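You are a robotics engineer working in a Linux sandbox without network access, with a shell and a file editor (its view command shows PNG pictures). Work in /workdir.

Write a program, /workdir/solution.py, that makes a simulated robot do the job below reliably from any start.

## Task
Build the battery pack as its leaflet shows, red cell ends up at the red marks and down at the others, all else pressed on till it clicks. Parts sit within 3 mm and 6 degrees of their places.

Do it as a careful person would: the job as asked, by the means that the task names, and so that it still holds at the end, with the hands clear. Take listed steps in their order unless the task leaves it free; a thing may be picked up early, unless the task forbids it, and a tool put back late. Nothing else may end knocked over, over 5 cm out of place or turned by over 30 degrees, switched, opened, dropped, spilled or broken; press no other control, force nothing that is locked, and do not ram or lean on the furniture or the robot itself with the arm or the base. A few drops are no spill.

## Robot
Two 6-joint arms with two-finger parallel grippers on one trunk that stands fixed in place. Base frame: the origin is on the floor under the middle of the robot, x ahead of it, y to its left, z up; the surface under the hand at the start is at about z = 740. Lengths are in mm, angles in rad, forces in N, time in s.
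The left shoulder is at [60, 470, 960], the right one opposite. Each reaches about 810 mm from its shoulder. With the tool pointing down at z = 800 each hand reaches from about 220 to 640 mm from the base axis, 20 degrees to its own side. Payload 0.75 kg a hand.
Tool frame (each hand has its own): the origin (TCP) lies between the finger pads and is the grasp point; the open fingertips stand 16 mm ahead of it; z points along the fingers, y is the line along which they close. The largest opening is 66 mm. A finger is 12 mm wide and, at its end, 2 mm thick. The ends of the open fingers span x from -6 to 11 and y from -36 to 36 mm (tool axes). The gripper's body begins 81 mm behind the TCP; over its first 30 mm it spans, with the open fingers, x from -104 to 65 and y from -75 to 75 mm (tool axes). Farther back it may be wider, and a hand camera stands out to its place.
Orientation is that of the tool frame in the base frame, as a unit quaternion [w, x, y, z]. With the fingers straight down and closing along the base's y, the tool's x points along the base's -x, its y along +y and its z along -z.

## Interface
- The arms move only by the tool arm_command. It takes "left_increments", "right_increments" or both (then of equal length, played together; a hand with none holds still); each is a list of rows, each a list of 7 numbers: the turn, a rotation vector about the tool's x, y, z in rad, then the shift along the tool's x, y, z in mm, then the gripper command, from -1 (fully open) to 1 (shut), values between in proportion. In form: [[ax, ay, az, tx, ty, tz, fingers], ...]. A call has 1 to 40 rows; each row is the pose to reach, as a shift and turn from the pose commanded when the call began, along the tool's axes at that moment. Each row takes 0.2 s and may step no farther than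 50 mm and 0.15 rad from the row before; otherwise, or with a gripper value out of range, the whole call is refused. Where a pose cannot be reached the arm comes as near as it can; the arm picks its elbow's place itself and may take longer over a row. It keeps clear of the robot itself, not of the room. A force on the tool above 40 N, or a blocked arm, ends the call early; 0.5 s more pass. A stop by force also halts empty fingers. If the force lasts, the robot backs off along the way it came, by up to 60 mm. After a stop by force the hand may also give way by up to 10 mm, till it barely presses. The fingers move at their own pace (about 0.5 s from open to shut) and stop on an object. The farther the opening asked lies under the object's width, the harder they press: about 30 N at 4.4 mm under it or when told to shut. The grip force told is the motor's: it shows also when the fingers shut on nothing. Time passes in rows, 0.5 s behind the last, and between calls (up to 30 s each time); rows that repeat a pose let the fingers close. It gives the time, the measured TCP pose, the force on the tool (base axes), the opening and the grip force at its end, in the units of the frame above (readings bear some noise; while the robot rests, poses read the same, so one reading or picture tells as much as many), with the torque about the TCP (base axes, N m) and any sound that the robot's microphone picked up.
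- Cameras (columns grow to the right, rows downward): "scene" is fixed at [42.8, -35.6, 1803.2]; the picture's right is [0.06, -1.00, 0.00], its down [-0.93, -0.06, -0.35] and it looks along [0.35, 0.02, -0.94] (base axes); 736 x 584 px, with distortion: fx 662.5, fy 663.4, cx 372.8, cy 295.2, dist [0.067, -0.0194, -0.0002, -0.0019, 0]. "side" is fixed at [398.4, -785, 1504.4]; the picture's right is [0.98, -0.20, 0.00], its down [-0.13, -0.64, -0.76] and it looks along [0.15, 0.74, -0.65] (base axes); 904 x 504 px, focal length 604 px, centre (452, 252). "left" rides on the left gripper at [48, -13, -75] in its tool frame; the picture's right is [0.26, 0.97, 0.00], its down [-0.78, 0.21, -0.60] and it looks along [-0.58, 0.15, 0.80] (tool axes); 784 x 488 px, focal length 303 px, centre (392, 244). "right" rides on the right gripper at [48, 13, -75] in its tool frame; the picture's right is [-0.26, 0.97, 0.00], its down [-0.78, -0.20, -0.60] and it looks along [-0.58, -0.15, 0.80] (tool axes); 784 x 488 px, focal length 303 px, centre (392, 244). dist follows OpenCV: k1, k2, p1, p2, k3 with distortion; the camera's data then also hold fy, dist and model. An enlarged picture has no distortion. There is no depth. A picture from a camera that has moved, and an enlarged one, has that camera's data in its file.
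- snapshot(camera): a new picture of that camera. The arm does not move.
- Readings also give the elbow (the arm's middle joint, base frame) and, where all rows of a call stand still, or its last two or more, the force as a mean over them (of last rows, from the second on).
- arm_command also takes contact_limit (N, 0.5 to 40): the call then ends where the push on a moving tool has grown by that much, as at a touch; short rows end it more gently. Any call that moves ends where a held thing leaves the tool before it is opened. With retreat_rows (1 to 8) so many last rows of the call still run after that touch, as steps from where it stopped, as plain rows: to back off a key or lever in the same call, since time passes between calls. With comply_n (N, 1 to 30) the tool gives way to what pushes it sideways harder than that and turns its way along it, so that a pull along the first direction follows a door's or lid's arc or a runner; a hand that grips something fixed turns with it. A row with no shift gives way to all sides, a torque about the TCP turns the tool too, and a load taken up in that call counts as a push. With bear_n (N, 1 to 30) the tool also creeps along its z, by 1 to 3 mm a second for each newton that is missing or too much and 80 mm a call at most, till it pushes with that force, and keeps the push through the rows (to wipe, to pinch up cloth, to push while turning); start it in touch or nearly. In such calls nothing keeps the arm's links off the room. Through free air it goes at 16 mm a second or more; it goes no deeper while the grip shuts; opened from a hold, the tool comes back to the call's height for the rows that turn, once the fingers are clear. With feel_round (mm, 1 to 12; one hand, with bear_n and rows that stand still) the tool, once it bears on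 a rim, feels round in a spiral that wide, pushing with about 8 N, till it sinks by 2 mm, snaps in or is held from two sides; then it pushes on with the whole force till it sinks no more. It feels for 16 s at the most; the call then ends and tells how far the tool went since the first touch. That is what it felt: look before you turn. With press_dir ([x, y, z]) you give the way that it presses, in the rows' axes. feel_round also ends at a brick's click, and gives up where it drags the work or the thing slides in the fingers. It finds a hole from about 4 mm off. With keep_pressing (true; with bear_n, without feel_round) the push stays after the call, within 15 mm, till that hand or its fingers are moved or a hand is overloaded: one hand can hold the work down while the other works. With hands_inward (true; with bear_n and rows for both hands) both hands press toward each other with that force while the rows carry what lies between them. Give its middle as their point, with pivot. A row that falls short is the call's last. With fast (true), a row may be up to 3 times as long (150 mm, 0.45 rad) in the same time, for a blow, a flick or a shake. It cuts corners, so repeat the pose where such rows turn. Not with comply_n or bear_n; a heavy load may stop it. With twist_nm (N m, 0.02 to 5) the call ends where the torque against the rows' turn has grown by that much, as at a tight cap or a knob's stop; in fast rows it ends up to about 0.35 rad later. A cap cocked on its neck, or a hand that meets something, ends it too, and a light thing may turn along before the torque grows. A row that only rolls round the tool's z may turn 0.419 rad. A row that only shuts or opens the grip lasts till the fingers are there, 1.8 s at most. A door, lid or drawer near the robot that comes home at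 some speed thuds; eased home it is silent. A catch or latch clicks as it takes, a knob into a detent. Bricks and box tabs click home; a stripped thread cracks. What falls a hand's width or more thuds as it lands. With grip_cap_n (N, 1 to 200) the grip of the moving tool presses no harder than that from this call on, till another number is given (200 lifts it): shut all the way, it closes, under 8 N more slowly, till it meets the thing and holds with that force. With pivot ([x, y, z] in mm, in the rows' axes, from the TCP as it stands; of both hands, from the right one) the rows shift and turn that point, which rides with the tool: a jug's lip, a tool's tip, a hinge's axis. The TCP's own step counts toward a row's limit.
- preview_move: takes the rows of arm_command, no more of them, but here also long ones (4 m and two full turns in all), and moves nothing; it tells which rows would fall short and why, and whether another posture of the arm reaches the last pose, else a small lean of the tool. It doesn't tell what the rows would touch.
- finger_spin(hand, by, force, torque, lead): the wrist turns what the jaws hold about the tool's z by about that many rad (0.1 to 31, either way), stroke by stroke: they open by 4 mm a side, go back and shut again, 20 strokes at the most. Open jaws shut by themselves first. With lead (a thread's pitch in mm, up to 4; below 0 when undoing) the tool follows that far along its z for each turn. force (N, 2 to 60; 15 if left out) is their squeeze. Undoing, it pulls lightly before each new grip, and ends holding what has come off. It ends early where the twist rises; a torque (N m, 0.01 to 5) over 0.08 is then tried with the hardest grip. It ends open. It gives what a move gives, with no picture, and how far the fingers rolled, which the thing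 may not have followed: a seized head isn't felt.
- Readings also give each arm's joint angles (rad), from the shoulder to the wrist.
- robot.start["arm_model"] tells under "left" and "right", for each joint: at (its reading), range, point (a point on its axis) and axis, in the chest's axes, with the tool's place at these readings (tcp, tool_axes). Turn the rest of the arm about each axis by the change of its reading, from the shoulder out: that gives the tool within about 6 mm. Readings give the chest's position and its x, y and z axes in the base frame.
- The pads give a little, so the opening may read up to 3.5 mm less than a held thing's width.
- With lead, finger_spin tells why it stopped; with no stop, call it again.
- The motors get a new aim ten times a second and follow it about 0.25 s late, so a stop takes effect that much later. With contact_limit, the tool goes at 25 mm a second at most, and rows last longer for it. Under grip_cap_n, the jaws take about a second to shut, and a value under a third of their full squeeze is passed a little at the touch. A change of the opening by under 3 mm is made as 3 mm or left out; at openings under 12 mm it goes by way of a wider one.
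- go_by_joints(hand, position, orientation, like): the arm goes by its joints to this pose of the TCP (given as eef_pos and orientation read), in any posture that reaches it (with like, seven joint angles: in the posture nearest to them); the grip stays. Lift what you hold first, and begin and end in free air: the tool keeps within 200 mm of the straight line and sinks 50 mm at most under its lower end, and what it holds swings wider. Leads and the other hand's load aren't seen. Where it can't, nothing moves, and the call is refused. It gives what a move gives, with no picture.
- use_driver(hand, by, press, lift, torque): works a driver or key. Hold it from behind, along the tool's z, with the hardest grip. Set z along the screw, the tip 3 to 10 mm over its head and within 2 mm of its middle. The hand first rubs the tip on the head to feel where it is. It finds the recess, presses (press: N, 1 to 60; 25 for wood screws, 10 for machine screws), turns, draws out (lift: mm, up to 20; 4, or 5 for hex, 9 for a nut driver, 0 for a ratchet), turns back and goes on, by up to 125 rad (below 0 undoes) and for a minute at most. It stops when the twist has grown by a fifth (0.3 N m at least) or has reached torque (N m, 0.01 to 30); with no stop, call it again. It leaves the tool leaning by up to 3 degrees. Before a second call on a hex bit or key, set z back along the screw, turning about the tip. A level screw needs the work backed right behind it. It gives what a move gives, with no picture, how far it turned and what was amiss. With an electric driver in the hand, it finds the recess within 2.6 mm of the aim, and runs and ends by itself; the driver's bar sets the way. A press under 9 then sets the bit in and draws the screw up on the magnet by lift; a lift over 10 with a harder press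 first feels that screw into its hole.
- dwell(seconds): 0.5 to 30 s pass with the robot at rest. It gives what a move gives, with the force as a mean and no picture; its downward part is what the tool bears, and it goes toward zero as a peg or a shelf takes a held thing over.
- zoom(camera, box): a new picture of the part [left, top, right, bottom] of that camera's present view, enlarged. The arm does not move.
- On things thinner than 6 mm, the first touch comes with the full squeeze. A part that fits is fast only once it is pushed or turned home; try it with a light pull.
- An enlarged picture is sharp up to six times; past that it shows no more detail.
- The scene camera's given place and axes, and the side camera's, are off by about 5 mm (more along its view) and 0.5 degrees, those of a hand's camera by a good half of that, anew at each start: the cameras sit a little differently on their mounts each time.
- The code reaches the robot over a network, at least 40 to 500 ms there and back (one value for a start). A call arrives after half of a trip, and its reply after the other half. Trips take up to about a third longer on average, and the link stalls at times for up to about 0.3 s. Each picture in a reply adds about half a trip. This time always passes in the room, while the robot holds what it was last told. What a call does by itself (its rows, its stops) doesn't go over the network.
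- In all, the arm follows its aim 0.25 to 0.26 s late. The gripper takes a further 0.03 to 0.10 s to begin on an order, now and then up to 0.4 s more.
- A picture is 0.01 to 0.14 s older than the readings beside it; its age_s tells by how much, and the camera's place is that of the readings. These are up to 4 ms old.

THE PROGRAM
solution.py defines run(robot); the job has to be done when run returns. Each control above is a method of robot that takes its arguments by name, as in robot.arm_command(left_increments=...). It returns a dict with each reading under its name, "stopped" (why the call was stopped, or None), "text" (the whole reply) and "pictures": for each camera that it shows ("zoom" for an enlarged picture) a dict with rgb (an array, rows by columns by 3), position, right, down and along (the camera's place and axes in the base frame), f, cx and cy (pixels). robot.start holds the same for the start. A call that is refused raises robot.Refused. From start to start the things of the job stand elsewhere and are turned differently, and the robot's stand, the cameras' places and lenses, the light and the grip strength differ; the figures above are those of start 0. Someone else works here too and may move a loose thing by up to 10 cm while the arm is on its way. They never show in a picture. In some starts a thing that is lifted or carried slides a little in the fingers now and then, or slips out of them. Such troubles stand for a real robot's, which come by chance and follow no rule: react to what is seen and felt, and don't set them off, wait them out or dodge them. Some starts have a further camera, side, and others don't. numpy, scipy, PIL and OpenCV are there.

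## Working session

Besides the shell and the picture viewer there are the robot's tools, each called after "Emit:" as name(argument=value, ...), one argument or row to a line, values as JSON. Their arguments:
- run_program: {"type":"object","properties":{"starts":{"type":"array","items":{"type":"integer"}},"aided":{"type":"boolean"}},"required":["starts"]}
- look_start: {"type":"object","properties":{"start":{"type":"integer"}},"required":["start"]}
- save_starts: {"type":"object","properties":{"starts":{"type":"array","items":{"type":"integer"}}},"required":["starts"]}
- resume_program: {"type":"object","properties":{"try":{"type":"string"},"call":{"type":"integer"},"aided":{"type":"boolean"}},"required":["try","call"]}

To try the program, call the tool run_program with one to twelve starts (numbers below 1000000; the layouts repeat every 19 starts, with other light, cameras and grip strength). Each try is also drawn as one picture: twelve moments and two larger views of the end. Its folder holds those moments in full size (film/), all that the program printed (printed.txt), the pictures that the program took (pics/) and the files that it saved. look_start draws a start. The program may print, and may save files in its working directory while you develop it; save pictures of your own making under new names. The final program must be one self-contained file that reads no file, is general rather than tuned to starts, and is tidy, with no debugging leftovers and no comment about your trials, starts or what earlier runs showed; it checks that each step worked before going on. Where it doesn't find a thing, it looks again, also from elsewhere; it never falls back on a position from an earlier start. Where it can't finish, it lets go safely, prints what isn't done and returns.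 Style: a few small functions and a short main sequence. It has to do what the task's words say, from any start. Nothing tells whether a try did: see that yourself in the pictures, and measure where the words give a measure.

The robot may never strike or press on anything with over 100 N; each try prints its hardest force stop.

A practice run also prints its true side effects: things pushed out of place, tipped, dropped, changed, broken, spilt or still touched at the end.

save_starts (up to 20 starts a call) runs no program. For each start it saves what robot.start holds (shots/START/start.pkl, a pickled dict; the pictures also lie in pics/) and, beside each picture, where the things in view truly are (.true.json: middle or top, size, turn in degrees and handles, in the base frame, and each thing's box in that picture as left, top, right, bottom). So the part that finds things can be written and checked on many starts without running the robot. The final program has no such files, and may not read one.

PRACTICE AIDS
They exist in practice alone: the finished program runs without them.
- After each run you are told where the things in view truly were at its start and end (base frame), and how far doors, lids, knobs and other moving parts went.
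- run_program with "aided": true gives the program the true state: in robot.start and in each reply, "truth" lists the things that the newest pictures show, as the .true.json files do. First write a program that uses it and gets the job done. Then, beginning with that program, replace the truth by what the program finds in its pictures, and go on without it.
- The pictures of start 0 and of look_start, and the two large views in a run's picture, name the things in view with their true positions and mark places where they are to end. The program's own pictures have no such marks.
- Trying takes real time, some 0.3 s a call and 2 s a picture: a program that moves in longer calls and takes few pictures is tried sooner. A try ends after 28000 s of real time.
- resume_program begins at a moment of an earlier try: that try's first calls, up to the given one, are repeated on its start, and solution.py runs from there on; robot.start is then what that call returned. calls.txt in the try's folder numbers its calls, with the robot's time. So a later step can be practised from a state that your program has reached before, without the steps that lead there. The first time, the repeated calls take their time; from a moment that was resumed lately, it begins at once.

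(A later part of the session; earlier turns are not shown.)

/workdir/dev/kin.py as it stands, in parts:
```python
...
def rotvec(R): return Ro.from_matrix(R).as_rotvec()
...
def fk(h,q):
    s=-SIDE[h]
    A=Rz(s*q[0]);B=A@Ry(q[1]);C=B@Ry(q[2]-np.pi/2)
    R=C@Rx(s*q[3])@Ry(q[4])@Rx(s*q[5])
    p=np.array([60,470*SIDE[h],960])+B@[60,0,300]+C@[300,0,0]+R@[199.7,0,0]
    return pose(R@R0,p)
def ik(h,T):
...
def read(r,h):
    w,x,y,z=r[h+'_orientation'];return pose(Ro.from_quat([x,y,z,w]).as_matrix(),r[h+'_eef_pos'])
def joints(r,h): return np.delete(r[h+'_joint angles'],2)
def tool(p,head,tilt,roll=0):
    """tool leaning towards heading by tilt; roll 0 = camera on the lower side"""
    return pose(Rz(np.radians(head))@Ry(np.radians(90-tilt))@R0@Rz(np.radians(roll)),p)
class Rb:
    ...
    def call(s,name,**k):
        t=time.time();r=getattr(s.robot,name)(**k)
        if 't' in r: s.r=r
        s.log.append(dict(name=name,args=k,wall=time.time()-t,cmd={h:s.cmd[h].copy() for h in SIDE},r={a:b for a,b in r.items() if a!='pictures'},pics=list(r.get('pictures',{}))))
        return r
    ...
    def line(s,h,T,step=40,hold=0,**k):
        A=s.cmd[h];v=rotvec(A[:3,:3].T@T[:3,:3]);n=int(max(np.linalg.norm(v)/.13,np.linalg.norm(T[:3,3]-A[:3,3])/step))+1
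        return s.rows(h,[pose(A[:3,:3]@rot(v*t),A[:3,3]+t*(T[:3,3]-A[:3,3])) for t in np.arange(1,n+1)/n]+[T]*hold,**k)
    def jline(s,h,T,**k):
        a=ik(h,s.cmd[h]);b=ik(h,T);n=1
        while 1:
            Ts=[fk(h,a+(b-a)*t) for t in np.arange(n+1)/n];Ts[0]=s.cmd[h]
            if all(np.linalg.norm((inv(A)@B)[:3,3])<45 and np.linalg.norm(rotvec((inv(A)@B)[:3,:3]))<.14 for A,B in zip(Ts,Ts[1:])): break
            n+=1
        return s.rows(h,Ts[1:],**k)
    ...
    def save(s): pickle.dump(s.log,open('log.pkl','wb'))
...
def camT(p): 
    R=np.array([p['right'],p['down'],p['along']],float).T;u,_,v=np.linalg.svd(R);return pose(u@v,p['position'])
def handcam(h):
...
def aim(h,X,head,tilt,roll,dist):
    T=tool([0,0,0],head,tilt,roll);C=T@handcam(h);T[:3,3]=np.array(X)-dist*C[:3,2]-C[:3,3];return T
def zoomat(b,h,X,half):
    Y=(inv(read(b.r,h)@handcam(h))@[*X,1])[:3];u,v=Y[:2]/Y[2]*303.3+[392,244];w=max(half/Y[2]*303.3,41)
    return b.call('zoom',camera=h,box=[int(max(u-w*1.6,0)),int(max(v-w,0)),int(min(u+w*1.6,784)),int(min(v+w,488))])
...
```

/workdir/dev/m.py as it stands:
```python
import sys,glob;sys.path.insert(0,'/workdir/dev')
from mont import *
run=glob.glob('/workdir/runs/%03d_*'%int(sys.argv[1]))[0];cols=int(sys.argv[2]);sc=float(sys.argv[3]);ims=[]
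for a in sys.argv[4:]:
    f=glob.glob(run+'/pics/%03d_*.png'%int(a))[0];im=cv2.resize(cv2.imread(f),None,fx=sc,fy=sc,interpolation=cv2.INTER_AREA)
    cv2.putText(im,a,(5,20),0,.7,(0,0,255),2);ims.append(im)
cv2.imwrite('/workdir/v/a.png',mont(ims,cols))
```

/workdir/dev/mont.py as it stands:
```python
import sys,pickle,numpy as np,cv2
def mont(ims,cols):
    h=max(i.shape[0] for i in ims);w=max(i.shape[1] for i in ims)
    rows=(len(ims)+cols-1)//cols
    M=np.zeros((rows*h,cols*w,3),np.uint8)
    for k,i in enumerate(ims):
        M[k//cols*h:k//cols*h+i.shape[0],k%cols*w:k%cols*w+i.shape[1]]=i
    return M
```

View /workdir/v/a.png

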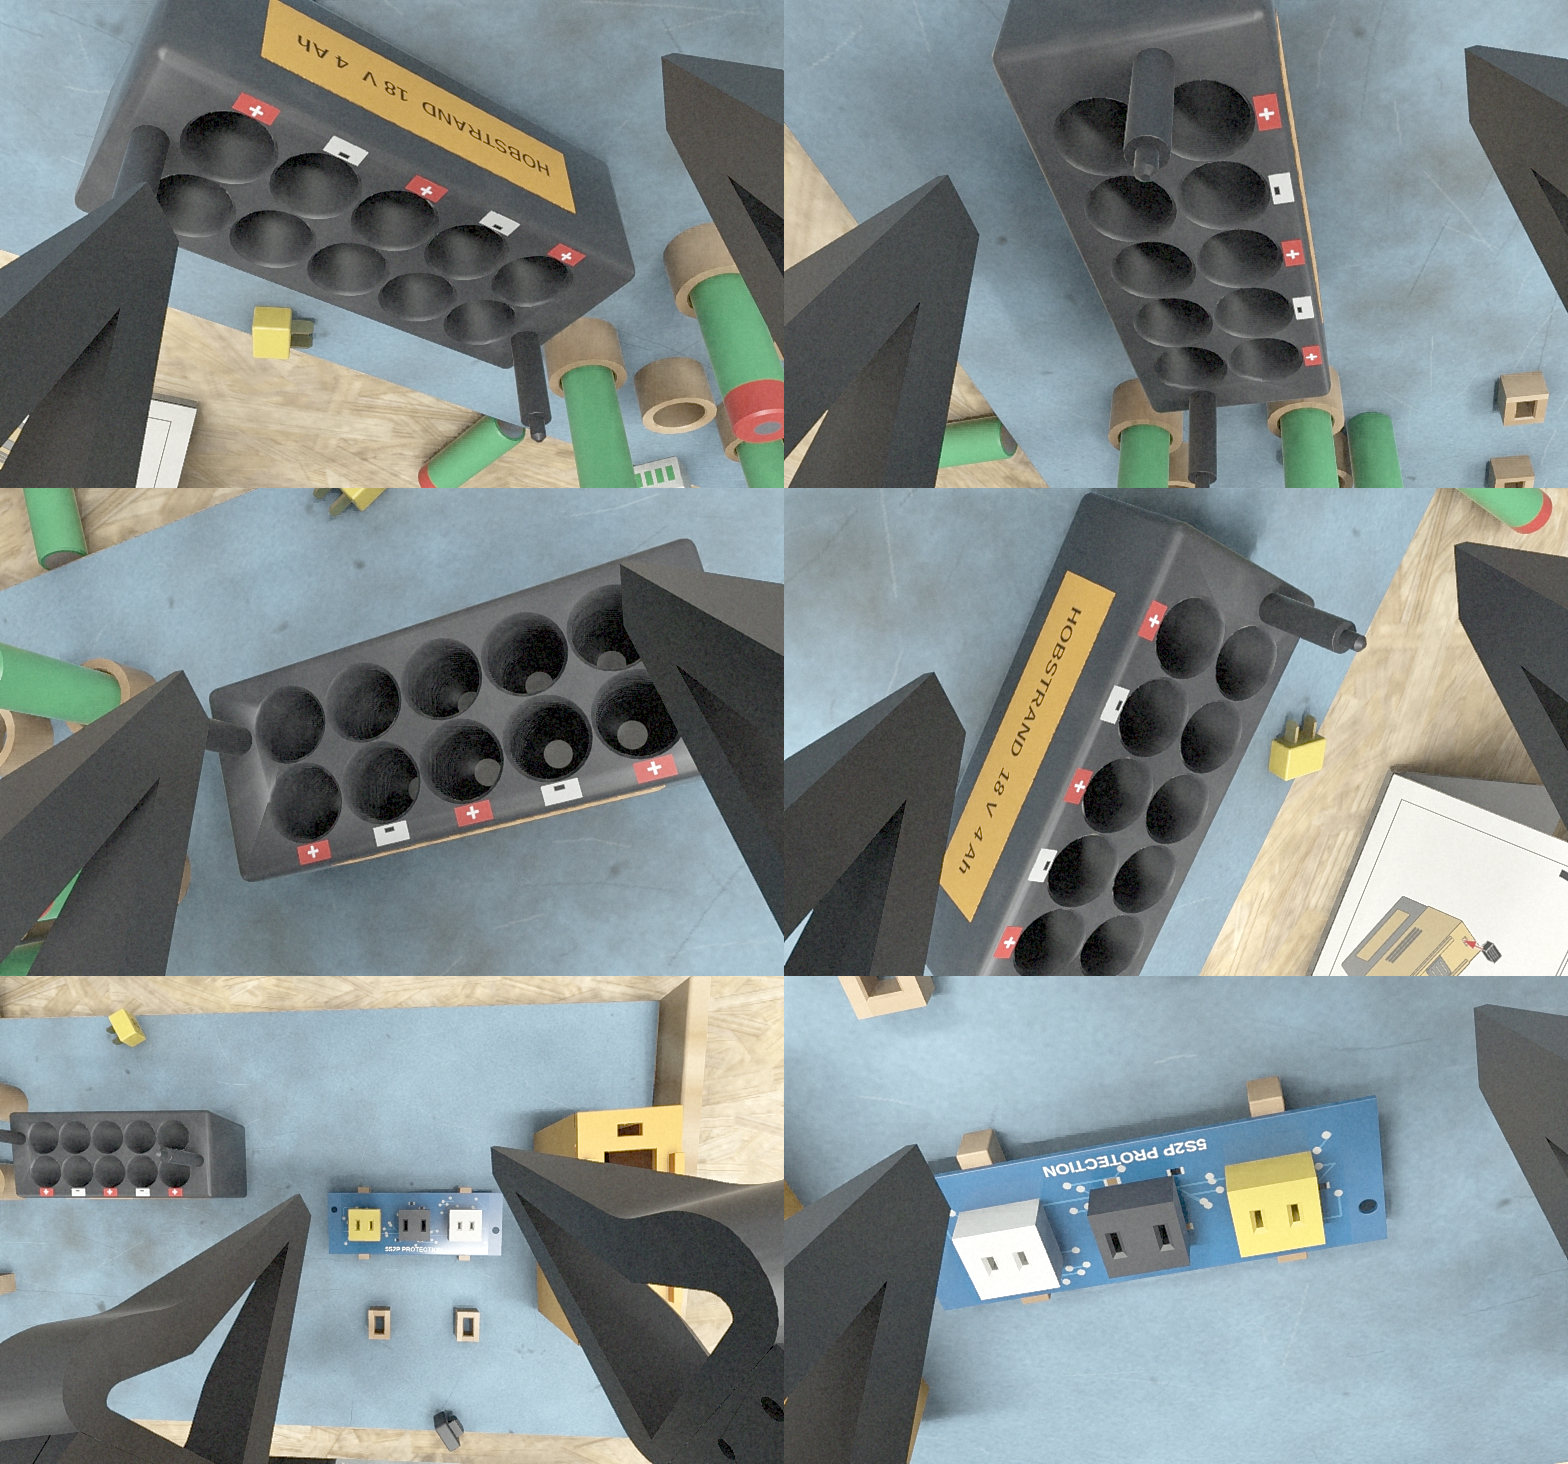

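```bash
mkdir -p /workdir/src; cd /workdir; cat > src/a_geom.py <<'E'
import itertools

import cv2
import numpy as np
from scipy.spatial.transform import Rotation

# ---------------------------------------------------------------- poses (mm, rad)

X, Y, Z = np.eye(3)
DEG = np.pi / 180
norm = np.linalg.norm


def pose(turn=(0, 0, 0), at=(0, 0, 0)):
    """A 4x4 pose from a rotation vector or matrix and a position."""
    turn = np.asarray(turn, float)
    T = np.eye(4)
    T[:3, :3] = cv2.Rodrigues(turn)[0] if turn.ndim == 1 else turn
    T[:3, 3] = at
    return T


def shift(x=0, y=0, z=0):
    return pose(at=(x, y, z))


def inv(T):
    return pose(T[:3, :3].T, -T[:3, :3].T @ T[:3, 3])


def apply(T, points):
    return np.asarray(points, float) @ T[:3, :3].T + T[:3, 3]


def twist(T):
    """Rotation vector and position of a pose, as six numbers."""
    return np.r_[Rotation.from_matrix(T[:3, :3]).as_rotvec(), T[:3, 3]]


def untwist(v):
    return pose(v[:3], v[3:])


def unit(v):
    return v / (norm(v, axis=-1, keepdims=True) + 1e-12)


# ---------------------------------------------------------------- shapes

class Shape:
    """Convex solids, and short pieces of the edges that a camera may see on them.

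    A row of edges holds middle, direction, the two faces' normals, length and
    whether the edge also shows when it is not on the outline.
    """

    def __init__(self, edges, solids=()):
        self.edges, self.solids = edges, list(solids)

    def __add__(self, other):
        return Shape(np.vstack([self.edges, other.edges]), self.solids + other.solids)

    def at(self, T):
        edges = self.edges.copy()
        edges[:, :12] = (edges[:, :12].reshape(-1, 3) @ T[:3, :3].T).reshape(-1, 12)
        edges[:, :3] += T[:3, 3]
        return Shape(edges, [(apply(T, corners), planes @ inv(T)) for corners, planes in self.solids])

    def corners(self):
        return np.vstack([corners for corners, _ in self.solids])


NOTHING = Shape(np.zeros((0, 14)))


def cut(a, b, n1, n2, crisp):
    """Edges from a to b, cut into pieces of about 2.5 mm."""
    length = norm(b - a, axis=1)
    count = np.ceil(length / 2.513).astype(int)
    i = np.repeat(np.arange(len(a)), count)
    t = np.concatenate([(np.arange(n) + .5) / n for n in count])[:, None]
    return np.c_[a[i] + t * (b - a)[i], unit(b - a)[i], n1[i], n2[i], length[i] / count[i], crisp[i]]


def rect(w, d, z, r=0):
    """A rectangle at height z, its corners rounded by r."""
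    arc = np.array([0, 30, 60, 90] if r else [0]) * DEG
    return np.array([[sx * (w / 2 - r) + r * np.cos(a + k * np.pi / 2),
                      sy * (d / 2 - r) + r * np.sin(a + k * np.pi / 2), z]
                     for k, (sx, sy) in enumerate([(1, 1), (-1, 1), (-1, -1), (1, -1)]) for a in arc])


def circle(diameter, z, n=24):
    a = np.arange(n) * 2 * np.pi / n
    return np.c_[diameter / 2 * np.cos(a), diameter / 2 * np.sin(a), np.full(n, z)]


def solid(*rings):
    """The convex solid through these rings, listed from the bottom up."""
    v = np.array(rings)
    nxt = np.roll(v, -1, 1)
    side = unit(np.cross(nxt[1:] - v[:-1], v[1:] - nxt[:-1]))
    cap = np.broadcast_to(Z, v[:1].shape)
    faces = np.concatenate([-cap, side, cap])
    a, b, n1, n2 = (np.concatenate(pair).reshape(-1, 3) for pair in (
        (v, v[:-1]), (nxt, v[1:]), (faces[:-1], side), (faces[1:], np.roll(side, 1, 1))))
    normals = np.vstack([side.reshape(-1, 3), -Z, Z])
    corners = v.reshape(-1, 3)
    planes = np.c_[normals, -(corners @ normals.T).max(0)]
    return Shape(cut(a, b, n1, n2, (n1 * n2).sum(1) < .75), [(corners, planes)])


def box(w, d, z0, z1, r=0):
    if not r:
        return solid(rect(w, d, z0), rect(w, d, z1))
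    steps = [(r * (1 - np.sin(a)), r * (1 - np.cos(a))) for a in np.array([10, 45, 90]) * DEG]
    heights = [(i, z0 + h) for i, h in steps] + [(i, z1 - h) for i, h in steps[::-1]]
    return solid(*[rect(w - 2 * i, d - 2 * i, z, r - i) for i, z in heights])


def rod(*levels, n=24):
    """A round solid from (diameter, height) pairs."""
    return solid(*[circle(diameter, z, n) for diameter, z in levels])


def mark(ring):
    """The outline of a hole or a print on a face that looks up."""
    up = np.broadcast_to(Z, ring.shape)
    return Shape(cut(ring, np.roll(ring, -1, 0), up, up, np.ones(len(ring))))


def row(shape, *places):
    return sum((shape.at(shift(*place)) for place in places), NOTHING)


def hidden(points, eye, solids, grow=-.15):
    """Which points have one of the solids between them and the eye."""
    out = np.zeros(len(points), bool)
    for _, planes in solids:
        here = points @ planes[:, :3].T + planes[:, 3] - grow
        slope = planes[:, :3] @ eye + planes[:, 3] - grow - here
        t = -here / np.where(abs(slope) < 1e-9, 1e-9, slope)
        out |= np.where(slope < 0, t, 0).max(1).clip(0) < np.where(slope >= 0, t, 1).min(1).clip(None, 1)
    return out
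E
cat > src/b_fit.py <<'E'


# ---------------------------------------------------------------- fitting shapes to pictures

class View:
    """A picture, its camera's pose, and what may stand in the way."""

    def __init__(self, picture, T=None, screen=NOTHING):
        self.rgb, self.f = picture["rgb"], picture["f"]
        self.centre = np.array([picture["cx"], picture["cy"]]) - .5
        self.size = np.array(self.rgb.shape[1::-1])
        self.T = camera_pose(picture) if T is None else T
        self.screen = screen
        self.tone = cv2.GaussianBlur(np.log(self.rgb.astype(np.float32) + 25), (0, 0), 1.0)

    def project(self, points):
        local = apply(inv(self.T), points)
        return local[..., :2] / local[..., 2:].clip(1) * self.f + self.centre

    def cast(self, uv, height):
        """Where the rays through these pixels meet a level plane."""
        uv = np.asarray(uv, float)
        rays = np.concatenate([(uv - self.centre) / self.f, np.ones_like(uv[..., :1])], -1) @ self.T[:3, :3].T
        return self.T[:3, 3] + rays * (height - self.T[2, 3]) / rays[..., 2:]

    def scale(self, point):
        """Pixels per millimetre at a point."""
        return self.f / max(apply(inv(self.T), point)[2], 1)

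    def edges(self, shape, T):
        """The edge pieces in sight: point on the shape, pixel, normal, length in pixels."""
        e, eye = shape.edges, apply(inv(T), self.T[:3, 3])
        sight = unit(eye - e[:, :3])
        a, b = (sight * e[:, 6:9]).sum(1), (sight * e[:, 9:12]).sum(1)
        e = e[(a * b < 0) | ((e[:, 13] > 0) & (np.minimum(a, b) > .08))]
        uv = self.project(apply(T, e[:, :3]))
        along = self.project(apply(T, e[:, :3] + e[:, 3:6] * e[:, 12:13])) - uv
        keep = ((uv > 3) & (uv < self.size - 4)).all(1)
        keep[keep] = ~hidden(e[keep, :3], eye, shape.solids)
        keep[keep] = ~hidden(apply(T, e[keep, :3]), self.T[:3, 3], self.screen.solids, .1)
        return e[keep, :3], uv[keep], unit(along[keep]) @ [[0, 1], [-1, 0]], norm(along[keep], axis=1)

    def nearest_edge(self, uv, normal, length, reach):
        """How far along each normal the likeliest edge lies, and how clear it is (0 to 1)."""
        steps = np.arange(-np.ceil(reach) - 2, np.ceil(reach) + 3)
        across = uv[:, None] + steps[:, None] * normal[:, None]
        along = (normal @ [[0, -1], [1, 0]] * length[:, None])[:, None]
        profile = sum(cv2.remap(self.tone, (across + k * along).astype(np.float32), None, cv2.INTER_LINEAR,
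                                borderMode=cv2.BORDER_REPLICATE) for k in np.linspace(-.4, .4, 5)) / 5
        slope = norm(profile[:, 2:] - profile[:, :-2], axis=2)
        before, peak, after = slope[:, :-2], slope[:, 1:-1], slope[:, 2:]
        clear = peak ** 2 / (peak ** 2 + .1 ** 2) * (peak >= np.maximum(before, after))
        offset = steps[2:-2] + ((before - after) / np.minimum(before - 2 * peak + after, -1e-6) / 2).clip(-1, 1)
        best = (clear * peak ** .25 * np.exp(-(offset / reach) ** 2)).argmax(1)
        rows = np.arange(len(uv))
        return offset[rows, best], clear[rows, best]

    def edge_maps(self, shrink):
        """How clearly an edge with each of eight normals shows, in a picture so much smaller."""
        tone = cv2.resize(self.tone, None, fx=1 / shrink, fy=1 / shrink, interpolation=cv2.INTER_AREA)
        gx, gy = (cv2.Sobel(tone, cv2.CV_32F, i, 1 - i) / 4 for i in (1, 0))
        xx, xy, yy = ((a * b).sum(2) for a, b in ((gx, gx), (gx, gy), (gy, gy)))
        maps = [((xx - yy) * np.cos(2 * a) + 2 * xy * np.sin(2 * a) - .4 * (xx + yy)).clip(0) / (xx + yy + .02)
                for a in np.arange(8) * np.pi / 8]
        return [cv2.GaussianBlur(m.astype(np.float32), (0, 0), 1.0) for m in maps]


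def camera_pose(picture):
    axes = np.c_[picture["right"], picture["down"], picture["along"]]
    return pose(Rotation.from_matrix(axes).as_matrix(), picture["position"])


def spread(turn, slide):
    """Information matrix for a pose known to so many degrees and millimetres about and along its axes."""
    return np.diag(1 / np.r_[np.ones(3) * turn * DEG, np.ones(3) * slide] ** 2)


def refine(views, shape, T, prior, info, reaches=(2.5, 1.6, 1, .6, .4)):
    """Pull a shape's pose onto the edges in the views. Gives pose, share of edges found, information."""
    for reach in reaches:
        found = []
        for view in views:
            points, uv, normal, length = view.edges(shape, T)
            if len(points) > 5:
                scale = view.scale(apply(T, points.mean(0)))
                pixels = max(reach * scale, 2.5)
                offset, clear = view.nearest_edge(uv, normal, length, pixels)
                found.append((view, points, normal, (uv * normal).sum(1) + offset, clear, length, scale, pixels))
        if not found:
            return T, 0., 0 * info
        for _ in range(3):
            seen, pull, hits, total = np.zeros((6, 6)), np.zeros(6), 0, 0
            for view, points, normal, target, clear, length, scale, pixels in found:
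                local = inv(view.T) @ T
                p = apply(local, points)
                miss = target - (view.project(apply(T, points)) * normal).sum(1)
                grad = np.c_[normal, -(normal * p[:, :2]).sum(1) / p[:, 2]] * view.f / p[:, 2:] @ local[:3, :3]
                J = np.c_[np.cross(points, grad), grad]
                sigma = .4 + .1 * scale
                w = clear * length / scale / 5 / sigma ** 2 / (1 + (miss / (.4 * pixels)) ** 2) ** 2
                seen += J.T @ (J * w[:, None])
                pull += J.T @ (miss * w)
                hits += (clear * length * np.exp(-(miss / (2 * sigma)) ** 2)).sum()
                total += length.sum()
            T = T @ untwist(np.linalg.solve(seen + info, pull - info @ twist(inv(prior) @ T)))
    return T, hits / total, seen


def sweep(view, shape, guesses, radius, count):
    """Slide each guessed pose across the picture by up to radius; gives the best (score, pose) pairs."""
    middle = shape.edges[:, :3].mean(0)
    scale = view.scale(apply(guesses[0], middle))
    shrink = max(scale / 2, 1)
    r = int(radius * scale / shrink) + 1
    maps = [np.pad(m, r + 1) for m in view.edge_maps(shrink)]
    results = []
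    for T in guesses:
        _, uv, normal, length = view.edges(shape, T)
        kinds = np.round(np.arctan2(normal[:, 1], normal[:, 0]) * 8 / np.pi).astype(int) % 8
        score = np.zeros((2 * r + 1, 2 * r + 1), np.float32)
        for (u, v), kind, w in zip(np.round((uv + .5) / shrink + .5).astype(int), kinds, length.astype(np.float32)):
            score += w * maps[kind][v:v + 2 * r + 1, u:u + 2 * r + 1]
        score /= length.sum() + 10 * scale
        tops = np.argwhere(score >= cv2.dilate(score, np.ones((5, 5))))
        for v, u in tops[np.argsort(-score[tuple(tops.T)])[:count]]:
            results.append((score[v, u], pose(at=view.T[:3, :2] @ [u - r, v - r] * shrink / scale) @ T))
    return sorted(results, key=lambda pair: -pair[0])[:count]
E
cat > dev/lib.py <<'E'
import sys,glob,json,pickle,time
sys.path.insert(0,'/workdir/dev')
from mont import mont
for _f in sorted(glob.glob('/workdir/src/*.py')): exec(compile(open(_f).read(),_f,'exec'))
np.set_printoptions(suppress=True,linewidth=200,precision=2)
def rundir(n): return sorted(glob.glob('/workdir/runs/%03d_*'%n))[0]
def pic(run,n):
    f=glob.glob(rundir(run)+'/pics/%03d_*.png'%n)[0];p=json.load(open(f[:-4]+'.json'));p['rgb']=cv2.imread(f)[:,:,::-1].copy();return p
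def draw(view,items,gamma=.7,text='',sc=1,crop=None):
    im=(255*(view.rgb[:,:,::-1]/255)**gamma).astype(np.uint8).copy()
    if sc!=1: im=cv2.resize(im,None,fx=sc,fy=sc,interpolation=cv2.INTER_CUBIC if sc>1 else cv2.INTER_AREA)
    for k,(shape,T) in enumerate(items):
        _,uv,n,l=view.edges(shape,T);t=n@[[0,-1],[1,0]]*l[:,None]*.25
        for a,b in zip(uv-t,uv+t): cv2.line(im,tuple((((a+.5)*sc-.5)*16).astype(int)),tuple((((b+.5)*sc-.5)*16).astype(int)),[(255,0,255),(0,255,0),(255,255,0),(0,0,255)][k%4],1,cv2.LINE_AA,4)
    if crop is not None:
        u,v=(view.project(crop[0])*sc).astype(int);r=crop[1];im=np.pad(im,((r,r),(r,r),(0,0)));u=np.clip(u,0,im.shape[1]-2*r);v=np.clip(v,0,im.shape[0]-2*r);im=im[v:v+2*r,u:u+2*r].copy()
    cv2.putText(im,text,(5,18),0,.55,(0,0,255),2)
    return im
def show(ims,cols,name='a'): cv2.imwrite('/workdir/v/%s.png'%name,mont(ims,cols))
def fmt(T): v=twist(T);return '%s %s'%((v[:3]/DEG).round(1),v[3:].round(1))
E
cat > dev/x3.py <<'E'
def run(robot):
    b=Rb(robot)
    try: main(b)
    finally: b.save()
def main(b):
    b.jline('left',tool([330,480,1000],0,0));b.jline('right',tool([330,-480,1000],0,0))
    def views(h,X,half,vs):
        for head,tilt,roll,dist in vs:
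            T=aim(h,X,head,tilt,roll,dist);q=ik(h,T)
            if q is None or abs(q[5])>3 or abs(q[3])>3 or q[4]>2.1 or q[1]>1.15 or T[2,3]<845: print('skip',X,head,tilt,roll);continue
            U=b.cmd[h].copy();U[2,3]=max(U[2,3],930)
            if ik(h,U) is not None: b.jline(h,U)
            U=T.copy();U[2,3]=max(U[2,3],930)
            if ik(h,U) is not None: b.jline(h,U)
            T[2,3]+=10;b.jline(h,T) if ik(h,T) is not None else 0;b.call('snapshot',camera=h);zoomat(b,h,X,half);print(len(b.log),X,head,tilt,roll)
    views('right',(605,-8,756),22,[(10,45,-170,200),(70,50,170,200),(45,40,90,215)])
    b.jline('right',tool([330,-480,1000],0,0))
    views('left',(618,199,759),22,[(0,10,0,230),(-60,10,0,230),(10,30,180,200),(-70,30,180,200),(-30,25,90,230),(-30,25,-90,230)])
    views('left',(400,190,760),60,[(0,0,0,215),(-90,0,0,215),(-80,30,180,200)])
    views('left',(320,70,760),45,[(-45,0,0,215),(-100,0,0,215),(-100,30,180,200)])
    views('left',(516,-30,790),60,[(-45,20,0,230),(0,45,170,190),(-90,45,-170,190)])
    views('left',(654,113,749),40,[(-10,40,170,200),(-60,40,90,220)])
    b.jline('left',tool([330,480,1000],0,0))
    b.jline('right',tool([480,-200,900],20,10,170))
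    for g in (-1,-.5,0,.4,.7,1):
        b.line('right',b.cmd['right'],g=g,hold=3);b.call('snapshot',camera='right');b.call('zoom',camera='right',box=[232,130,552,330]);print(len(b.log),g,b.r['right_width'])
    # the left camera looks at the right hand
    b.jline('right',tool([400,-80,960],45,0,-45),g=-1)
    T=pose(np.array([[0,0,1],[0,-1,0],[1,0,0.]]).T@np.eye(3),[0,0,0])
    b.jline('left',aim('left',(400,-80,1010),-70,55,0,290))
    for roll,g in ((-45,-1),(0,-1),(45,-1),(90,-1),(135,-1),(-90,-1),(-135,-1),(-45,.4),(45,.4)):
        b.jline('right',tool([400,-80,960],45,0,roll),g=g);b.call('snapshot',camera='left');zoomat(b,'left',(400,-80,1020),110);b.call('snapshot',camera='right');print(len(b.log),roll,g)
    b.jline('left',tool([330,480,1000],0,0))
    # friction: staircases on all joints at once
    h='right';T=tool([516,-30,930],0,35,0);b.jline(h,T);q=ik(h,T);A=np.radians([.6,2.4,1.4,1.2,1.2,1.]);print('stairs',len(b.log))
    for k in list(np.arange(0,1.01,.1))+list(np.arange(.9,-1.01,-.1))+list(np.arange(-.9,.6,.1)):
        b.rows(h,[fk(h,q+A*k)])
    print('steps',len(b.log))
    for k in (1,-1,1,-1,.7,-.7,.7,-.7):
        b.line(h,fk(h,q+A*k*1.3),step=10);b.call('dwell',seconds=1)
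E
cat dev/kin.py dev/x3.py > solution.py
```

```text
(no output)
```

Emit:
run_program(
  starts=[0],
)

```text
start 0: the program ran to its end; ended at 271 s after 215 calls; force stops 0; side effects: none; picture: runs/005_start0/film.png
truly, at the start (base frame, mm): battery cell middle [578.0, 238.0, 783.0], turned -18.0 degrees; battery cell middle [556.0, 90.0, 783.0], turned -90.0 degrees; battery cell middle [473.0, 125.0, 783.0], turned 41.0 degrees; battery cell middle [496.0, 282.0, 783.0], turned -90.0 degrees; battery cell middle [654.0, 113.0, 749.0], turned -85.0 degrees; battery cell middle [466.0, 191.0, 783.0], turned 149.0 degrees; battery cell middle [556.0, 186.0, 783.0], turned -90.0 degrees; battery cell middle [496.0, 90.0, 783.0], turned -90.0 degrees; battery cell middle [556.0, 282.0, 783.0], turned -90.0 degrees; battery cell middle [456.0, 252.0, 783.0], turned -130.0 degrees; protection board middle [466.0, -220.0, 767.0], turned -90.0 degrees; blade fuse middle [605.0, -8.0, 756.0], turned 27.0 degrees; terminal block middle [313.0, 50.0, 765.0], turned 7.0 degrees; charge gauge middle [618.0, 199.0, 759.0], turned -11.0 degrees; battery lid middle [467.0, -336.0, 781.0], turned 4.0 degrees; release button middle [327.0, 94.0, 758.0], turned -164.0 degrees
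truly, at the end (base frame, mm): battery cell middle [578.0, 238.0, 783.0], turned -18.0 degrees; battery cell middle [556.0, 90.0, 783.0], turned -90.0 degrees; battery cell middle [473.0, 125.0, 783.0], turned 41.0 degrees; battery cell middle [496.0, 282.0, 783.0], turned -90.0 degrees; battery cell middle [654.0, 113.0, 749.0], turned -85.0 degrees; battery cell middle [466.0, 191.0, 783.0], turned 149.0 degrees; battery cell middle [556.0, 186.0, 783.0], turned -90.0 degrees; battery cell middle [496.0, 90.0, 783.0], turned -90.0 degrees; battery cell middle [556.0, 282.0, 783.0], turned -90.0 degrees; battery cell middle [456.0, 252.0, 783.0], turned -130.0 degrees; protection board middle [466.0, -220.0, 767.0], turned -90.0 degrees; blade fuse middle [605.0, -8.0, 756.0], turned 27.0 degrees; terminal block middle [313.0, 50.0, 765.0], turned 7.0 degrees; charge gauge middle [618.0, 199.0, 759.0], turned -11.0 degrees; battery lid middle [467.0, -336.0, 781.0], turned 4.0 degrees; release button middle [327.0, 94.0, 758.0], turned -164.0 degrees
7 (605, -8, 756) 10 45 -170
12 (605, -8, 756) 70 50 170
skip (605, -8, 756) 45 40 90
18 (618, 199, 759) 0 10 0
23 (618, 199, 759) -60 10 0
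28 (618, 199, 759) 10 30 180
33 (618, 199, 759) -70 30 180
38 (618, 199, 759) -30 25 90
43 (618, 199, 759) -30 25 -90
48 (400, 190, 760) 0 0 0
53 (400, 190, 760) -90 0 0
58 (400, 190, 760) -80 30 180
63 (320, 70, 760) -45 0 0
68 (320, 70, 760) -100 0 0
73 (320, 70, 760) -100 30 180
78 (516, -30, 790) -45 20 0
83 (516, -30, 790) 0 45 170
88 (516, -30, 790) -90 45 -170
93 (654, 113, 749) -10 40 170
skip (654, 113, 749) -60 40 90
98 -1 66.0
101 -0.5 49.9
104 0 32.9
107 0.4 20.1
110 0.7 9.9
113 1 0.0
119 -45 -1
123 0 -1
127 45 -1
131 90 -1
135 135 -1
139 -90 -1
143 -135 -1
147 -45 0.4
151 45 0.4
stairs 153
steps 199
```

```bash
cd /workdir; ls runs/005_start0/pics/*.png | xargs -n1 basename | sed 's/.png//' | tr '\n' ' '; python3 - <<'E'
import sys;sys.path.insert(0,'dev')
import pickle
from kin import *
L=pickle.load(open('runs/005_start0/log.pkl','rb'))
q0=ik('right',tool([516,-30,930],0,35,0));print(q0)
np.set_printoptions(precision=2)
for l in L[152:]:
    r=l['r'];qc=ik('right',l['cmd']['right']);q=joints(r,'right')
    print(l['name'][:3],np.degrees(qc-q0)[1].round(2),'q',np.degrees(q-q0),'c-q',np.degrees(qc-q),r['right_eef_pos'][2],r['right_ft_force'])
E
```

```text
000_left 000_right 000_scene 000_side 008_right 009_zoom 014_right 015_zoom 021_left 022_zoom 027_left 028_zoom 033_left 034_zoom 039_left 040_zoom 045_left 046_zoom 051_left 052_zoom 057_left 058_zoom 063_left 064_zoom 069_left 070_zoom 075_left 076_zoom 081_left 082_zoom 087_left 088_zoom 093_left 094_zoom 099_left 100_zoom 105_left 106_zoom 111_left 112_zoom 117_right 118_zoom 120_right 121_zoom 123_right 124_zoom 126_right 127_zoom 130_right 131_zoom 133_right 134_zoom 139_left 140_zoom 141_right 143_left 144_zoom 145_right 147_left 148_zoom 149_right 151_left 152_zoom 153_right 156_left 157_zoom 158_right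 160_left 161_zoom 162_right 164_left 165_zoom 167_right 169_left 170_zoom 171_right 173_left 174_zoom 175_right [ 0.91083799  0.8088281   0.86250632 -0.52644467  1.12398501  1.05844284]
arm 0.0 q [-0.16 -0.56  0.49  0.48  0.4  -0.43] c-q [ 0.16  0.56 -0.49 -0.48 -0.4   0.43] 932.1 [-9.1, -11.5, 0.1]
arm 0.0 q [-0.16 -0.33  0.26  0.37  0.4  -0.43] c-q [ 0.16  0.33 -0.26 -0.37 -0.4   0.43] 931.3 [-8.1, -11.1, -0.6]
arm 0.24 q [-0.16 -0.22  0.26  0.37  0.17  0.03] c-q [ 0.22  0.46 -0.12 -0.25 -0.05  0.07] 930.3 [-2.2, -4.0, 1.6]
arm 0.48 q [-0.11  0.24  0.2   0.37  0.29  0.03] c-q [ 0.23  0.24  0.08 -0.13 -0.05  0.17] 924.8 [-7.1, -10.1, 0.4]
arm 0.72 q [-0.11  0.47  0.2   0.37  0.52  0.26] c-q [ 0.29  0.25  0.22 -0.01 -0.16  0.04] 922.6 [-5.2, -8.0, 0.6]
arm 0.96 q [0.12 0.58 0.26 0.37 0.57 0.43] c-q [ 0.12  0.38  0.3   0.11 -0.09 -0.03] 921.1 [-0.4, -1.4, 1.9]
arm 1.2 q [0.12 0.87 0.26 0.77 0.57 0.55] c-q [ 0.18  0.33  0.44 -0.17  0.03 -0.05] 918.0 [-0.7, -1.3, 2.0]
arm 1.44 q [0.12 1.27 0.26 0.88 0.97 0.43] c-q [ 0.24  0.17  0.58 -0.16 -0.25  0.17] 912.9 [-5.8, -7.3, 0.6]
arm 1.68 q [0.24 1.67 0.2  1.29 1.32 0.55] c-q [ 0.18  0.01  0.78 -0.45 -0.48  0.15] 907.4 [-5.9, -9.4, 0.3]
arm 1.92 q [0.3  1.96 0.37 1.29 1.49 0.66] c-q [ 0.18 -0.04  0.75 -0.33 -0.53  0.14] 903.4 [-7.0, -11.1, -0.3]
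arm 2.16 q [0.41 2.13 0.2  1.34 1.72 0.43] c-q [ 0.13  0.03  1.06 -0.26 -0.64  0.47] 902.0 [-1.8, -1.8, 2.0]
arm 2.4 q [0.52 2.24 0.37 1.34 1.61 0.95] c-q [ 0.08  0.16  1.03 -0.14 -0.41  0.05] 899.7 [0.9, 2.7, 3.4]
arm 2.16 q [0.64 2.24 0.49 1.34 1.78 0.66] c-q [-0.1  -0.08  0.77 -0.26 -0.7   0.24] 898.8 [-8.8, -11.6, -1.2]
arm 1.92 q [0.52 2.24 0.37 1.29 1.32 0.66] c-q [-0.04 -0.32  0.75 -0.33 -0.36  0.14] 899.7 [3.1, 4.7, 1.4]
arm 1.68 q [0.52 2.24 0.37 1.06 1.32 0.55] c-q [-0.1  -0.56  0.61 -0.22 -0.48  0.15] 899.9 [0.2, 1.4, -0.3]
arm 1.44 q [0.52 2.24 0.37 1.06 1.2  0.55] c-q [-0.16 -0.8   0.47 -0.34 -0.48  0.05] 900.0 [6.9, 8.8, 0.0]
arm 1.2 q [0.52 2.24 0.37 0.88 1.2  0.43] c-q [-0.22 -1.04  0.33 -0.28 -0.6   0.07] 900.4 [2.6, 3.8, -2.6]
arm 0.96 q [ 0.41  2.24 -0.03  0.88  1.09  0.03] c-q [-0.17 -1.28  0.59 -0.4  -0.61  0.37] 903.6 [6.8, 11.3, -0.4]
arm 0.72 q [ 0.3   2.24 -0.2   0.88  0.97 -0.14] c-q [-0.12 -1.52  0.62 -0.52 -0.61  0.44] 904.4 [3.5, 5.7, -2.6]
arm 0.48 q [ 0.3   2.24 -0.32  0.66  0.97 -0.25] c-q [-0.18 -1.76  0.6  -0.42 -0.73  0.45] 905.6 [1.7, 1.6, -5.1]
arm 0.24 q [ 0.12  2.07 -0.43  0.66  0.92 -0.43] c-q [-0.06 -1.83  0.57 -0.54 -0.8   0.53] 908.3 [1.3, 2.1, -3.4]
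arm 0.0 q [ 0.12  1.79 -0.43  0.37  0.57 -0.25] c-q [-0.12 -1.79  0.43 -0.37 -0.57  0.25] 912.3 [6.7, 8.6, -3.2]
arm -0.24 q [ 0.12  1.79 -0.72  0.37  0.69 -0.37] c-q [-0.18 -2.03  0.58 -0.49 -0.81  0.27] 914.6 [1.2, 0.9, -4.6]
arm -0.48 q [ 0.12  1.38 -0.72  0.08  0.52 -0.25] c-q [-0.24 -1.86  0.44 -0.32 -0.76  0.05] 920.2 [6.6, 10.2, -2.1]
arm -0.72 q [-0.11  1.04 -0.83 -0.03  0.4  -0.25] c-q [-0.07 -1.76  0.41 -0.33 -0.76 -0.05] 923.4 [4.4, 6.7, -3.9]
arm -0.96 q [-0.11  0.58 -0.83  0.08  0.12 -0.77] c-q [-0.13 -1.54  0.27 -0.56 -0.6   0.37] 929.1 [8.7, 11.2, -1.6]
arm -1.2 q [-0.11  0.58 -1.4  -0.26 -0.11 -0.77] c-q [-0.19 -1.78  0.7  -0.34 -0.49  0.27] 933.8 [9.3, 11.4, -1.2]
arm -1.44 q [-0.16  0.47 -1.4  -0.32 -0.11 -0.83] c-q [-0.2  -1.91  0.56 -0.4  -0.61  0.23] 934.8 [3.9, 5.3, -3.5]
arm -1.68 q [-0.28  0.24 -1.52 -0.32 -0.11 -0.83] c-q [-0.14 -1.92  0.54 -0.52 -0.73  0.13] 937.5 [2.3, 3.0, -3.6]
arm -1.92 q [-0.39 -0.05 -1.63 -0.66 -0.29 -0.83] c-q [-0.09 -1.87  0.51 -0.3  -0.67  0.03] 943.2 [7.1, 9.4, -2.5]
arm -2.16 q [-0.39 -0.16 -1.92 -0.66 -0.29 -0.94] c-q [-0.15 -2.    0.66 -0.42 -0.79  0.04] 945.8 [0.9, 1.9, -4.6]
arm -2.4 q [-0.51 -0.85 -1.81 -0.83 -0.97 -1.06] c-q [-0.09 -1.55  0.41 -0.37 -0.23  0.06] 953.1 [10.7, 13.5, 0.0]
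arm -2.16 q [-0.51 -1.02 -1.52 -0.83 -1.09 -1.17] c-q [-0.03 -1.14  0.26 -0.25  0.01  0.27] 953.9 [4.8, 5.7, -2.0]
arm -1.92 q [-0.51 -1.02 -1.52 -0.83 -0.92 -0.66] c-q [ 0.03 -0.9   0.4  -0.13 -0.04 -0.14] 953.9 [0.0, -0.6, -1.7]
arm -1.68 q [-0.51 -1.02 -1.52 -0.83 -0.57 -0.77] c-q [ 0.09 -0.66  0.54 -0.01 -0.27  0.07] 953.5 [-1.8, -3.1, -2.2]
arm -1.44 q [-0.51 -1.02 -1.52 -0.43 -0.29 -0.83] c-q [ 0.15 -0.42  0.68 -0.29 -0.43  0.23] 952.7 [-2.0, -3.9, -0.5]
arm -1.2 q [-0.51 -1.02 -1.23 -0.32 -0.51 -0.54] c-q [ 0.21 -0.18  0.53 -0.28 -0.09  0.04] 951.2 [4.2, 5.8, 2.4]
arm -0.96 q [-0.51 -1.02 -1.12 -0.32 -0.29 -0.43] c-q [ 0.27  0.06  0.56 -0.16 -0.19  0.03] 949.8 [-0.2, -2.4, 2.5]
arm -0.72 q [-0.28 -1.02 -0.95 -0.32 -0.29 -0.03] c-q [ 0.1   0.3   0.53 -0.04 -0.07 -0.27] 948.2 [0.5, -0.9, 2.0]
arm -0.48 q [-0.28 -0.62 -0.95 -0.03 -0.11 -0.66] c-q [ 0.16  0.14  0.67 -0.21 -0.13  0.46] 943.6 [-3.0, -3.9, 0.8]
arm -0.24 q [-0.16 -0.22 -0.6   0.37  0.17 -0.37] c-q [ 0.1  -0.02  0.46 -0.49 -0.29  0.27] 936.5 [-7.4, -10.1, -0.8]
arm 0.0 q [-0.11 -0.05 -0.6   0.14  0.52 -0.14] c-q [ 0.11  0.05  0.6  -0.14 -0.52  0.14] 933.4 [-8.2, -10.2, -1.1]
arm 0.24 q [-0.11  0.07 -0.6   0.25  0.57 -0.03] c-q [ 0.17  0.17  0.74 -0.13 -0.45  0.13] 932.8 [0.3, 0.3, 3.0]
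arm 0.48 q [-0.11  0.24 -0.14  0.25  0.29  0.43] c-q [ 0.23  0.24  0.42 -0.01 -0.05 -0.23] 927.3 [0.7, 0.9, 2.1]
arm 0.72 q [ 0.01  0.47 -0.14  0.48  0.4   0.03] c-q [ 0.17  0.25  0.56 -0.12 -0.04  0.27] 925.0 [-1.8, -3.4, 1.9]
arm 0.96 q [ 0.01  0.64 -0.14  0.88  0.52  0.03] c-q [ 0.23  0.32  0.7  -0.4  -0.04  0.37] 922.3 [-3.1, -4.2, 0.8]
arm 1.2 q [0.01 0.75 0.2  1.06 0.8  0.26] c-q [ 0.29  0.45  0.5  -0.46 -0.2   0.24] 918.4 [-1.4, -1.6, 1.4]
arm 3.12 q [0.64 2.53 1.8  1.57 1.38 1.46] c-q [ 0.14  0.59  0.02 -0.01  0.18 -0.16] 888.3 [1.1, 1.8, 2.4]
dwe 3.12 q [0.7  2.53 1.86 1.57 1.38 1.46] c-q [ 0.08  0.59 -0.04 -0.01  0.18 -0.16] 887.7 [1.1, 1.4, 2.1]
arm -3.12 q [-0.68 -1.02 -2.49 -0.95 -0.8  -1.86] c-q [-0.1  -2.1   0.67 -0.61 -0.76  0.56] 960.6 [2.5, 5.1, -2.8]
dwe -3.12 q [-0.68 -1.37 -2.49 -1.12 -0.97 -1.74] c-q [-0.1  -1.75  0.67 -0.44 -0.59  0.44] 964.3 [8.4, 10.4, 0.5]
arm 3.12 q [0.64 2.87 1.46 1.69 1.61 0.83] c-q [ 0.14  0.25  0.36 -0.13 -0.05  0.47] 886.4 [-3.7, -5.1, 1.6]
dwe 3.12 q [0.64 2.87 1.46 1.69 1.72 0.83] c-q [ 0.14  0.25  0.36 -0.13 -0.16  0.47] 886.1 [-4.3, -5.6, 1.3]
arm -3.12 q [-0.56 -1.37 -2.21 -1.24 -1.09 -1.34] c-q [-0.22 -1.75  0.39 -0.32 -0.47  0.04] 963.5 [8.3, 11.2, 0.9]
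dwe -3.12 q [-0.68 -1.42 -2.32 -1.24 -1.09 -1.57] c-q [-0.1  -1.7   0.5  -0.32 -0.47  0.27] 965.2 [1.2, 1.3, -3.4]
arm 2.18 q [0.3  1.56 1.06 1.17 0.92 0.55] c-q [ 0.25  0.63  0.21 -0.08  0.17  0.36] 903.6 [-1.1, -0.7, 2.3]
dwe 2.18 q [0.3  1.67 1.06 1.17 0.92 0.66] c-q [ 0.25  0.51  0.21 -0.08  0.17  0.25] 902.3 [-2.1, -1.4, 1.9]
arm -2.18 q [-0.39 -0.73 -1.12 -0.83 -0.8  -0.83] c-q [-0.15 -1.45 -0.16 -0.26 -0.29 -0.08] 948.1 [6.0, 9.7, -2.3]
dwe -2.18 q [-0.39 -0.85 -1.12 -0.83 -0.8  -0.83] c-q [-0.15 -1.33 -0.16 -0.26 -0.29 -0.08] 948.9 [6.3, 8.6, -2.7]
arm 2.18 q [0.41 1.96 0.6  0.94 1.09 0.66] c-q [0.14 0.23 0.67 0.15 0.   0.25] 903.4 [0.4, -0.4, 2.2]
dwe 2.18 q [0.41 1.96 0.6  0.94 1.09 0.66] c-q [0.14 0.23 0.67 0.15 0.   0.25] 902.8 [0.5, 0.2, 2.2]
arm -2.18 q [-0.39 -0.45 -1.4  -0.72 -0.51 -1.23] c-q [-0.15 -1.74  0.13 -0.37 -0.58  0.32] 945.7 [2.5, 3.1, -3.6]
dwe -2.18 q [-0.51 -0.56 -1.52 -0.72 -0.57 -1.23] c-q [-0.04 -1.62  0.24 -0.37 -0.52  0.32] 948.0 [5.5, 7.6, -2.1]
```

```bash
cd /workdir; cat >> dev/kin.py <<'E'
def jac(h,q):
    T=fk(h,q);J=np.zeros((6,6))
    for i in range(6):
        d=np.zeros(6);d[i]=1e-5;U=fk(h,q+d);J[:3,i]=(U[:3,3]-T[:3,3])/1e-5;J[3:,i]=rotvec(U[:3,:3]@T[:3,:3].T)/1e-5
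    return J
E
python3 - <<'E'
import sys;sys.path.insert(0,'dev')
import pickle
from kin import *
L=pickle.load(open('runs/005_start0/log.pkl','rb'))
q0=ik('right',tool([516,-30,930],0,35,0))
np.set_printoptions(precision=2)
D=[]
for l in L[152:]:
    r=l['r'];qc=ik('right',l['cmd']['right']);q=joints(r,'right');J=jac('right',q)
    tau=J.T@np.r_[np.array(r['right_ft_force'])/1000,r['right_moment']]
    D.append(np.r_[np.degrees(qc-q),tau,read(r,'right')[:3,3]-fk('right',q)[:3,3],np.degrees(ik('right',read(r,'right'))-q)])
D=np.array(D)
for d in D[:36]: print(d[:6],d[6:12],d[12:15])
print(D[:,12:].mean(0),D[:,12:].std(0))
for i in range(6): print(i,np.polyfit(D[:,i],D[:,6+i],1),np.corrcoef(D[:,i],D[:,6+i])[0,1])
E
python3 dev/m.py 5 3 .75 9 15 22 28 34 46 140 144 148 152 170 174
```

```text
[ 0.16  0.56 -0.49 -0.48 -0.4   0.43] [-1.4   0.56  3.02  0.19  2.99  0.04] [ 0.35 -0.86  0.22]
[ 0.16  0.33 -0.26 -0.37 -0.4   0.43] [-1.63  1.    3.12  0.2   2.88  0.02] [ 0.18 -0.61  0.27]
[ 0.22  0.46 -0.12 -0.25 -0.05  0.07] [-1.   -0.64  0.51 -0.12  1.05  0.04] [ 0.09 -0.76  0.3 ]
[ 0.23  0.24  0.08 -0.13 -0.05  0.17] [-1.37  0.02  2.13 -0.09  2.13 -0.04] [-0.47 -0.21 -0.45]
[ 0.29  0.25  0.22 -0.01 -0.16  0.04] [-1.26 -0.19  1.5  -0.1   1.59 -0.01] [-0.75  0.1   0.06]
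[ 0.12  0.38  0.3   0.11 -0.09 -0.03] [-0.46 -1.13 -0.42 -0.22  0.18  0.01] [ 0.05 -0.23  0.23]
[ 0.18  0.33  0.44 -0.17  0.03 -0.05] [-0.17 -1.31 -0.55 -0.24  0.02 -0.05] [-0.   -0.38  0.87]
[ 0.24  0.17  0.58 -0.16 -0.25  0.17] [-0.62 -0.09  1.54 -0.02  1.53 -0.06] [-0.17 -0.28  0.66]
[ 0.18  0.01  0.78 -0.45 -0.48  0.15] [-1.5   0.2   2.01 -0.15  1.9  -0.05] [ 0.23 -0.33  0.05]
[ 0.18 -0.04  0.75 -0.33 -0.53  0.14] [-1.82  0.74  2.68  0.07  2.34  0.04] [-0.03 -0.04  0.36]
[ 0.13  0.03  1.06 -0.26 -0.64  0.47] [-0.06 -1.03 -0.11 -0.17  0.46 -0.01] [-0.26 -0.39  0.02]
[ 0.08  0.16  1.03 -0.14 -0.41  0.05] [ 0.67 -2.02 -1.53 -0.16 -0.41  0.01] [-0.39 -0.13 -0.07]
[-0.1  -0.08  0.77 -0.26 -0.7   0.24] [-1.12  1.41  3.33  0.23  2.57 -0.05] [ 0.5  -0.65 -0.14]
[-0.04 -0.32  0.75 -0.33 -0.36  0.14] [ 0.59 -1.   -1.49 -0.08 -0.91  0.04] [-0.55 -0.12 -0.38]
[-0.1  -0.56  0.61 -0.22 -0.48  0.15] [ 0.52  0.1  -0.17  0.21 -0.26  0.05] [-0.68  0.03 -0.53]
[-0.16 -0.8   0.47 -0.34 -0.48  0.05] [ 0.8  -0.49 -2.2  -0.14 -1.93  0.  ] [-0.75 -0.22 -0.52]
[-0.22 -1.04  0.33 -0.28 -0.6   0.07] [ 0.54  1.37 -0.02  0.25 -0.74  0.01] [-0.25 -0.37 -0.38]
[-0.17 -1.28  0.59 -0.4  -0.61  0.37] [ 1.9  -0.27 -2.39  0.2  -2.26  0.07] [ 0.5  -0.5   0.23]
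[-0.12 -1.52  0.62 -0.52 -0.61  0.44] [ 1.01  1.23 -0.48  0.23 -1.18  0.01] [-0.03 -0.55 -0.13]
[-0.18 -1.76  0.6  -0.42 -0.73  0.45] [-0.01  3.    1.3   0.48 -0.24  0.04] [-0.01 -0.63 -0.  ]
[-0.06 -1.83  0.57 -0.54 -0.8   0.53] [ 0.4   1.94  0.66  0.32 -0.37  0.01] [-0.46  0.09  0.06]
[-0.12 -1.79  0.43 -0.37 -0.57  0.25] [ 0.82  1.73 -0.81  0.25 -1.61  0.02] [-0.17 -0.52  0.19]
[-0.18 -2.03  0.58 -0.49 -0.81  0.27] [-0.12  2.81  1.38  0.33 -0.02  0.  ] [ 0.18 -0.37  0.78]
[-0.24 -1.86  0.44 -0.32 -0.76  0.05] [ 1.61  1.05 -1.41  0.3  -1.96  0.02] [ 0.39 -0.2   1.39]
[-0.07 -1.76  0.41 -0.33 -0.76 -0.05] [ 1.02  2.33  0.04  0.37 -1.11  0.  ] [-0.47  0.36 -0.19]
[-0.13 -1.54  0.27 -0.56 -0.6   0.37] [ 1.22  0.77 -1.93  0.05 -2.35 -0.03] [ 0.11 -0.2   0.38]
[-0.19 -1.78  0.7  -0.34 -0.49  0.27] [ 1.02  0.6  -2.08 -0.08 -2.38 -0.03] [-0.04 -0.46  0.6 ]
[-0.2  -1.91  0.56 -0.4  -0.61  0.23] [ 0.74  1.99  0.01  0.37 -1.09  0.04] [ 0.45 -0.65  0.25]
[-0.14 -1.92  0.54 -0.52 -0.73  0.13] [ 0.34  2.29  0.74  0.26 -0.38 -0.04] [ 0.08 -0.7  -0.33]
[-0.09 -1.87  0.51 -0.3  -0.67  0.03] [ 1.13  1.6  -0.98  0.25 -1.79 -0.  ] [-0.58  0.28  0.73]
[-0.15 -2.    0.66 -0.42 -0.79  0.04] [ 0.41  2.94  1.42  0.44 -0.02  0.02] [ 0.04 -0.65  0.18]
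[-0.09 -1.55  0.41 -0.37 -0.23  0.06] [ 1.45  0.12 -2.76 -0.01 -2.88  0.02] [-0.11 -0.03 -0.44]
[-0.03 -1.14  0.26 -0.25  0.01  0.27] [ 0.68  0.99 -0.77  0.05 -1.49 -0.02] [-0.23 -0.4   0.22]
[ 0.03 -0.9   0.4  -0.13 -0.04 -0.14] [-0.19  0.87  0.51  0.18 -0.02  0.06] [-0.2  -0.39  0.42]
[ 0.09 -0.66  0.54 -0.01 -0.27  0.07] [-0.55  1.25  1.29  0.09  0.63 -0.02] [-0.34  0.04  0.41]
[ 0.15 -0.42  0.68 -0.29 -0.43  0.23] [-0.8   0.17  0.76 -0.14  0.64 -0.05] [-0.17  0.26  0.58]
[-0.15 -0.21  0.25  0.   -0.11  0.17 -0.04 -0.07  0.09] [0.36 0.32 0.42 0.04 0.06 0.11 0.05 0.09 0.07]
0 [-3.92  0.2 ] -0.6976901930514482
1 [-1.12 -0.39] -0.782402319677379
2 [-0.58  0.27] -0.11458535846164399
3 [-0.87 -0.19] -0.6415629214460695
4 [1.02 0.23] 0.20855866648366872
5 [-0.01  0.  ] -0.062481795278845155
```

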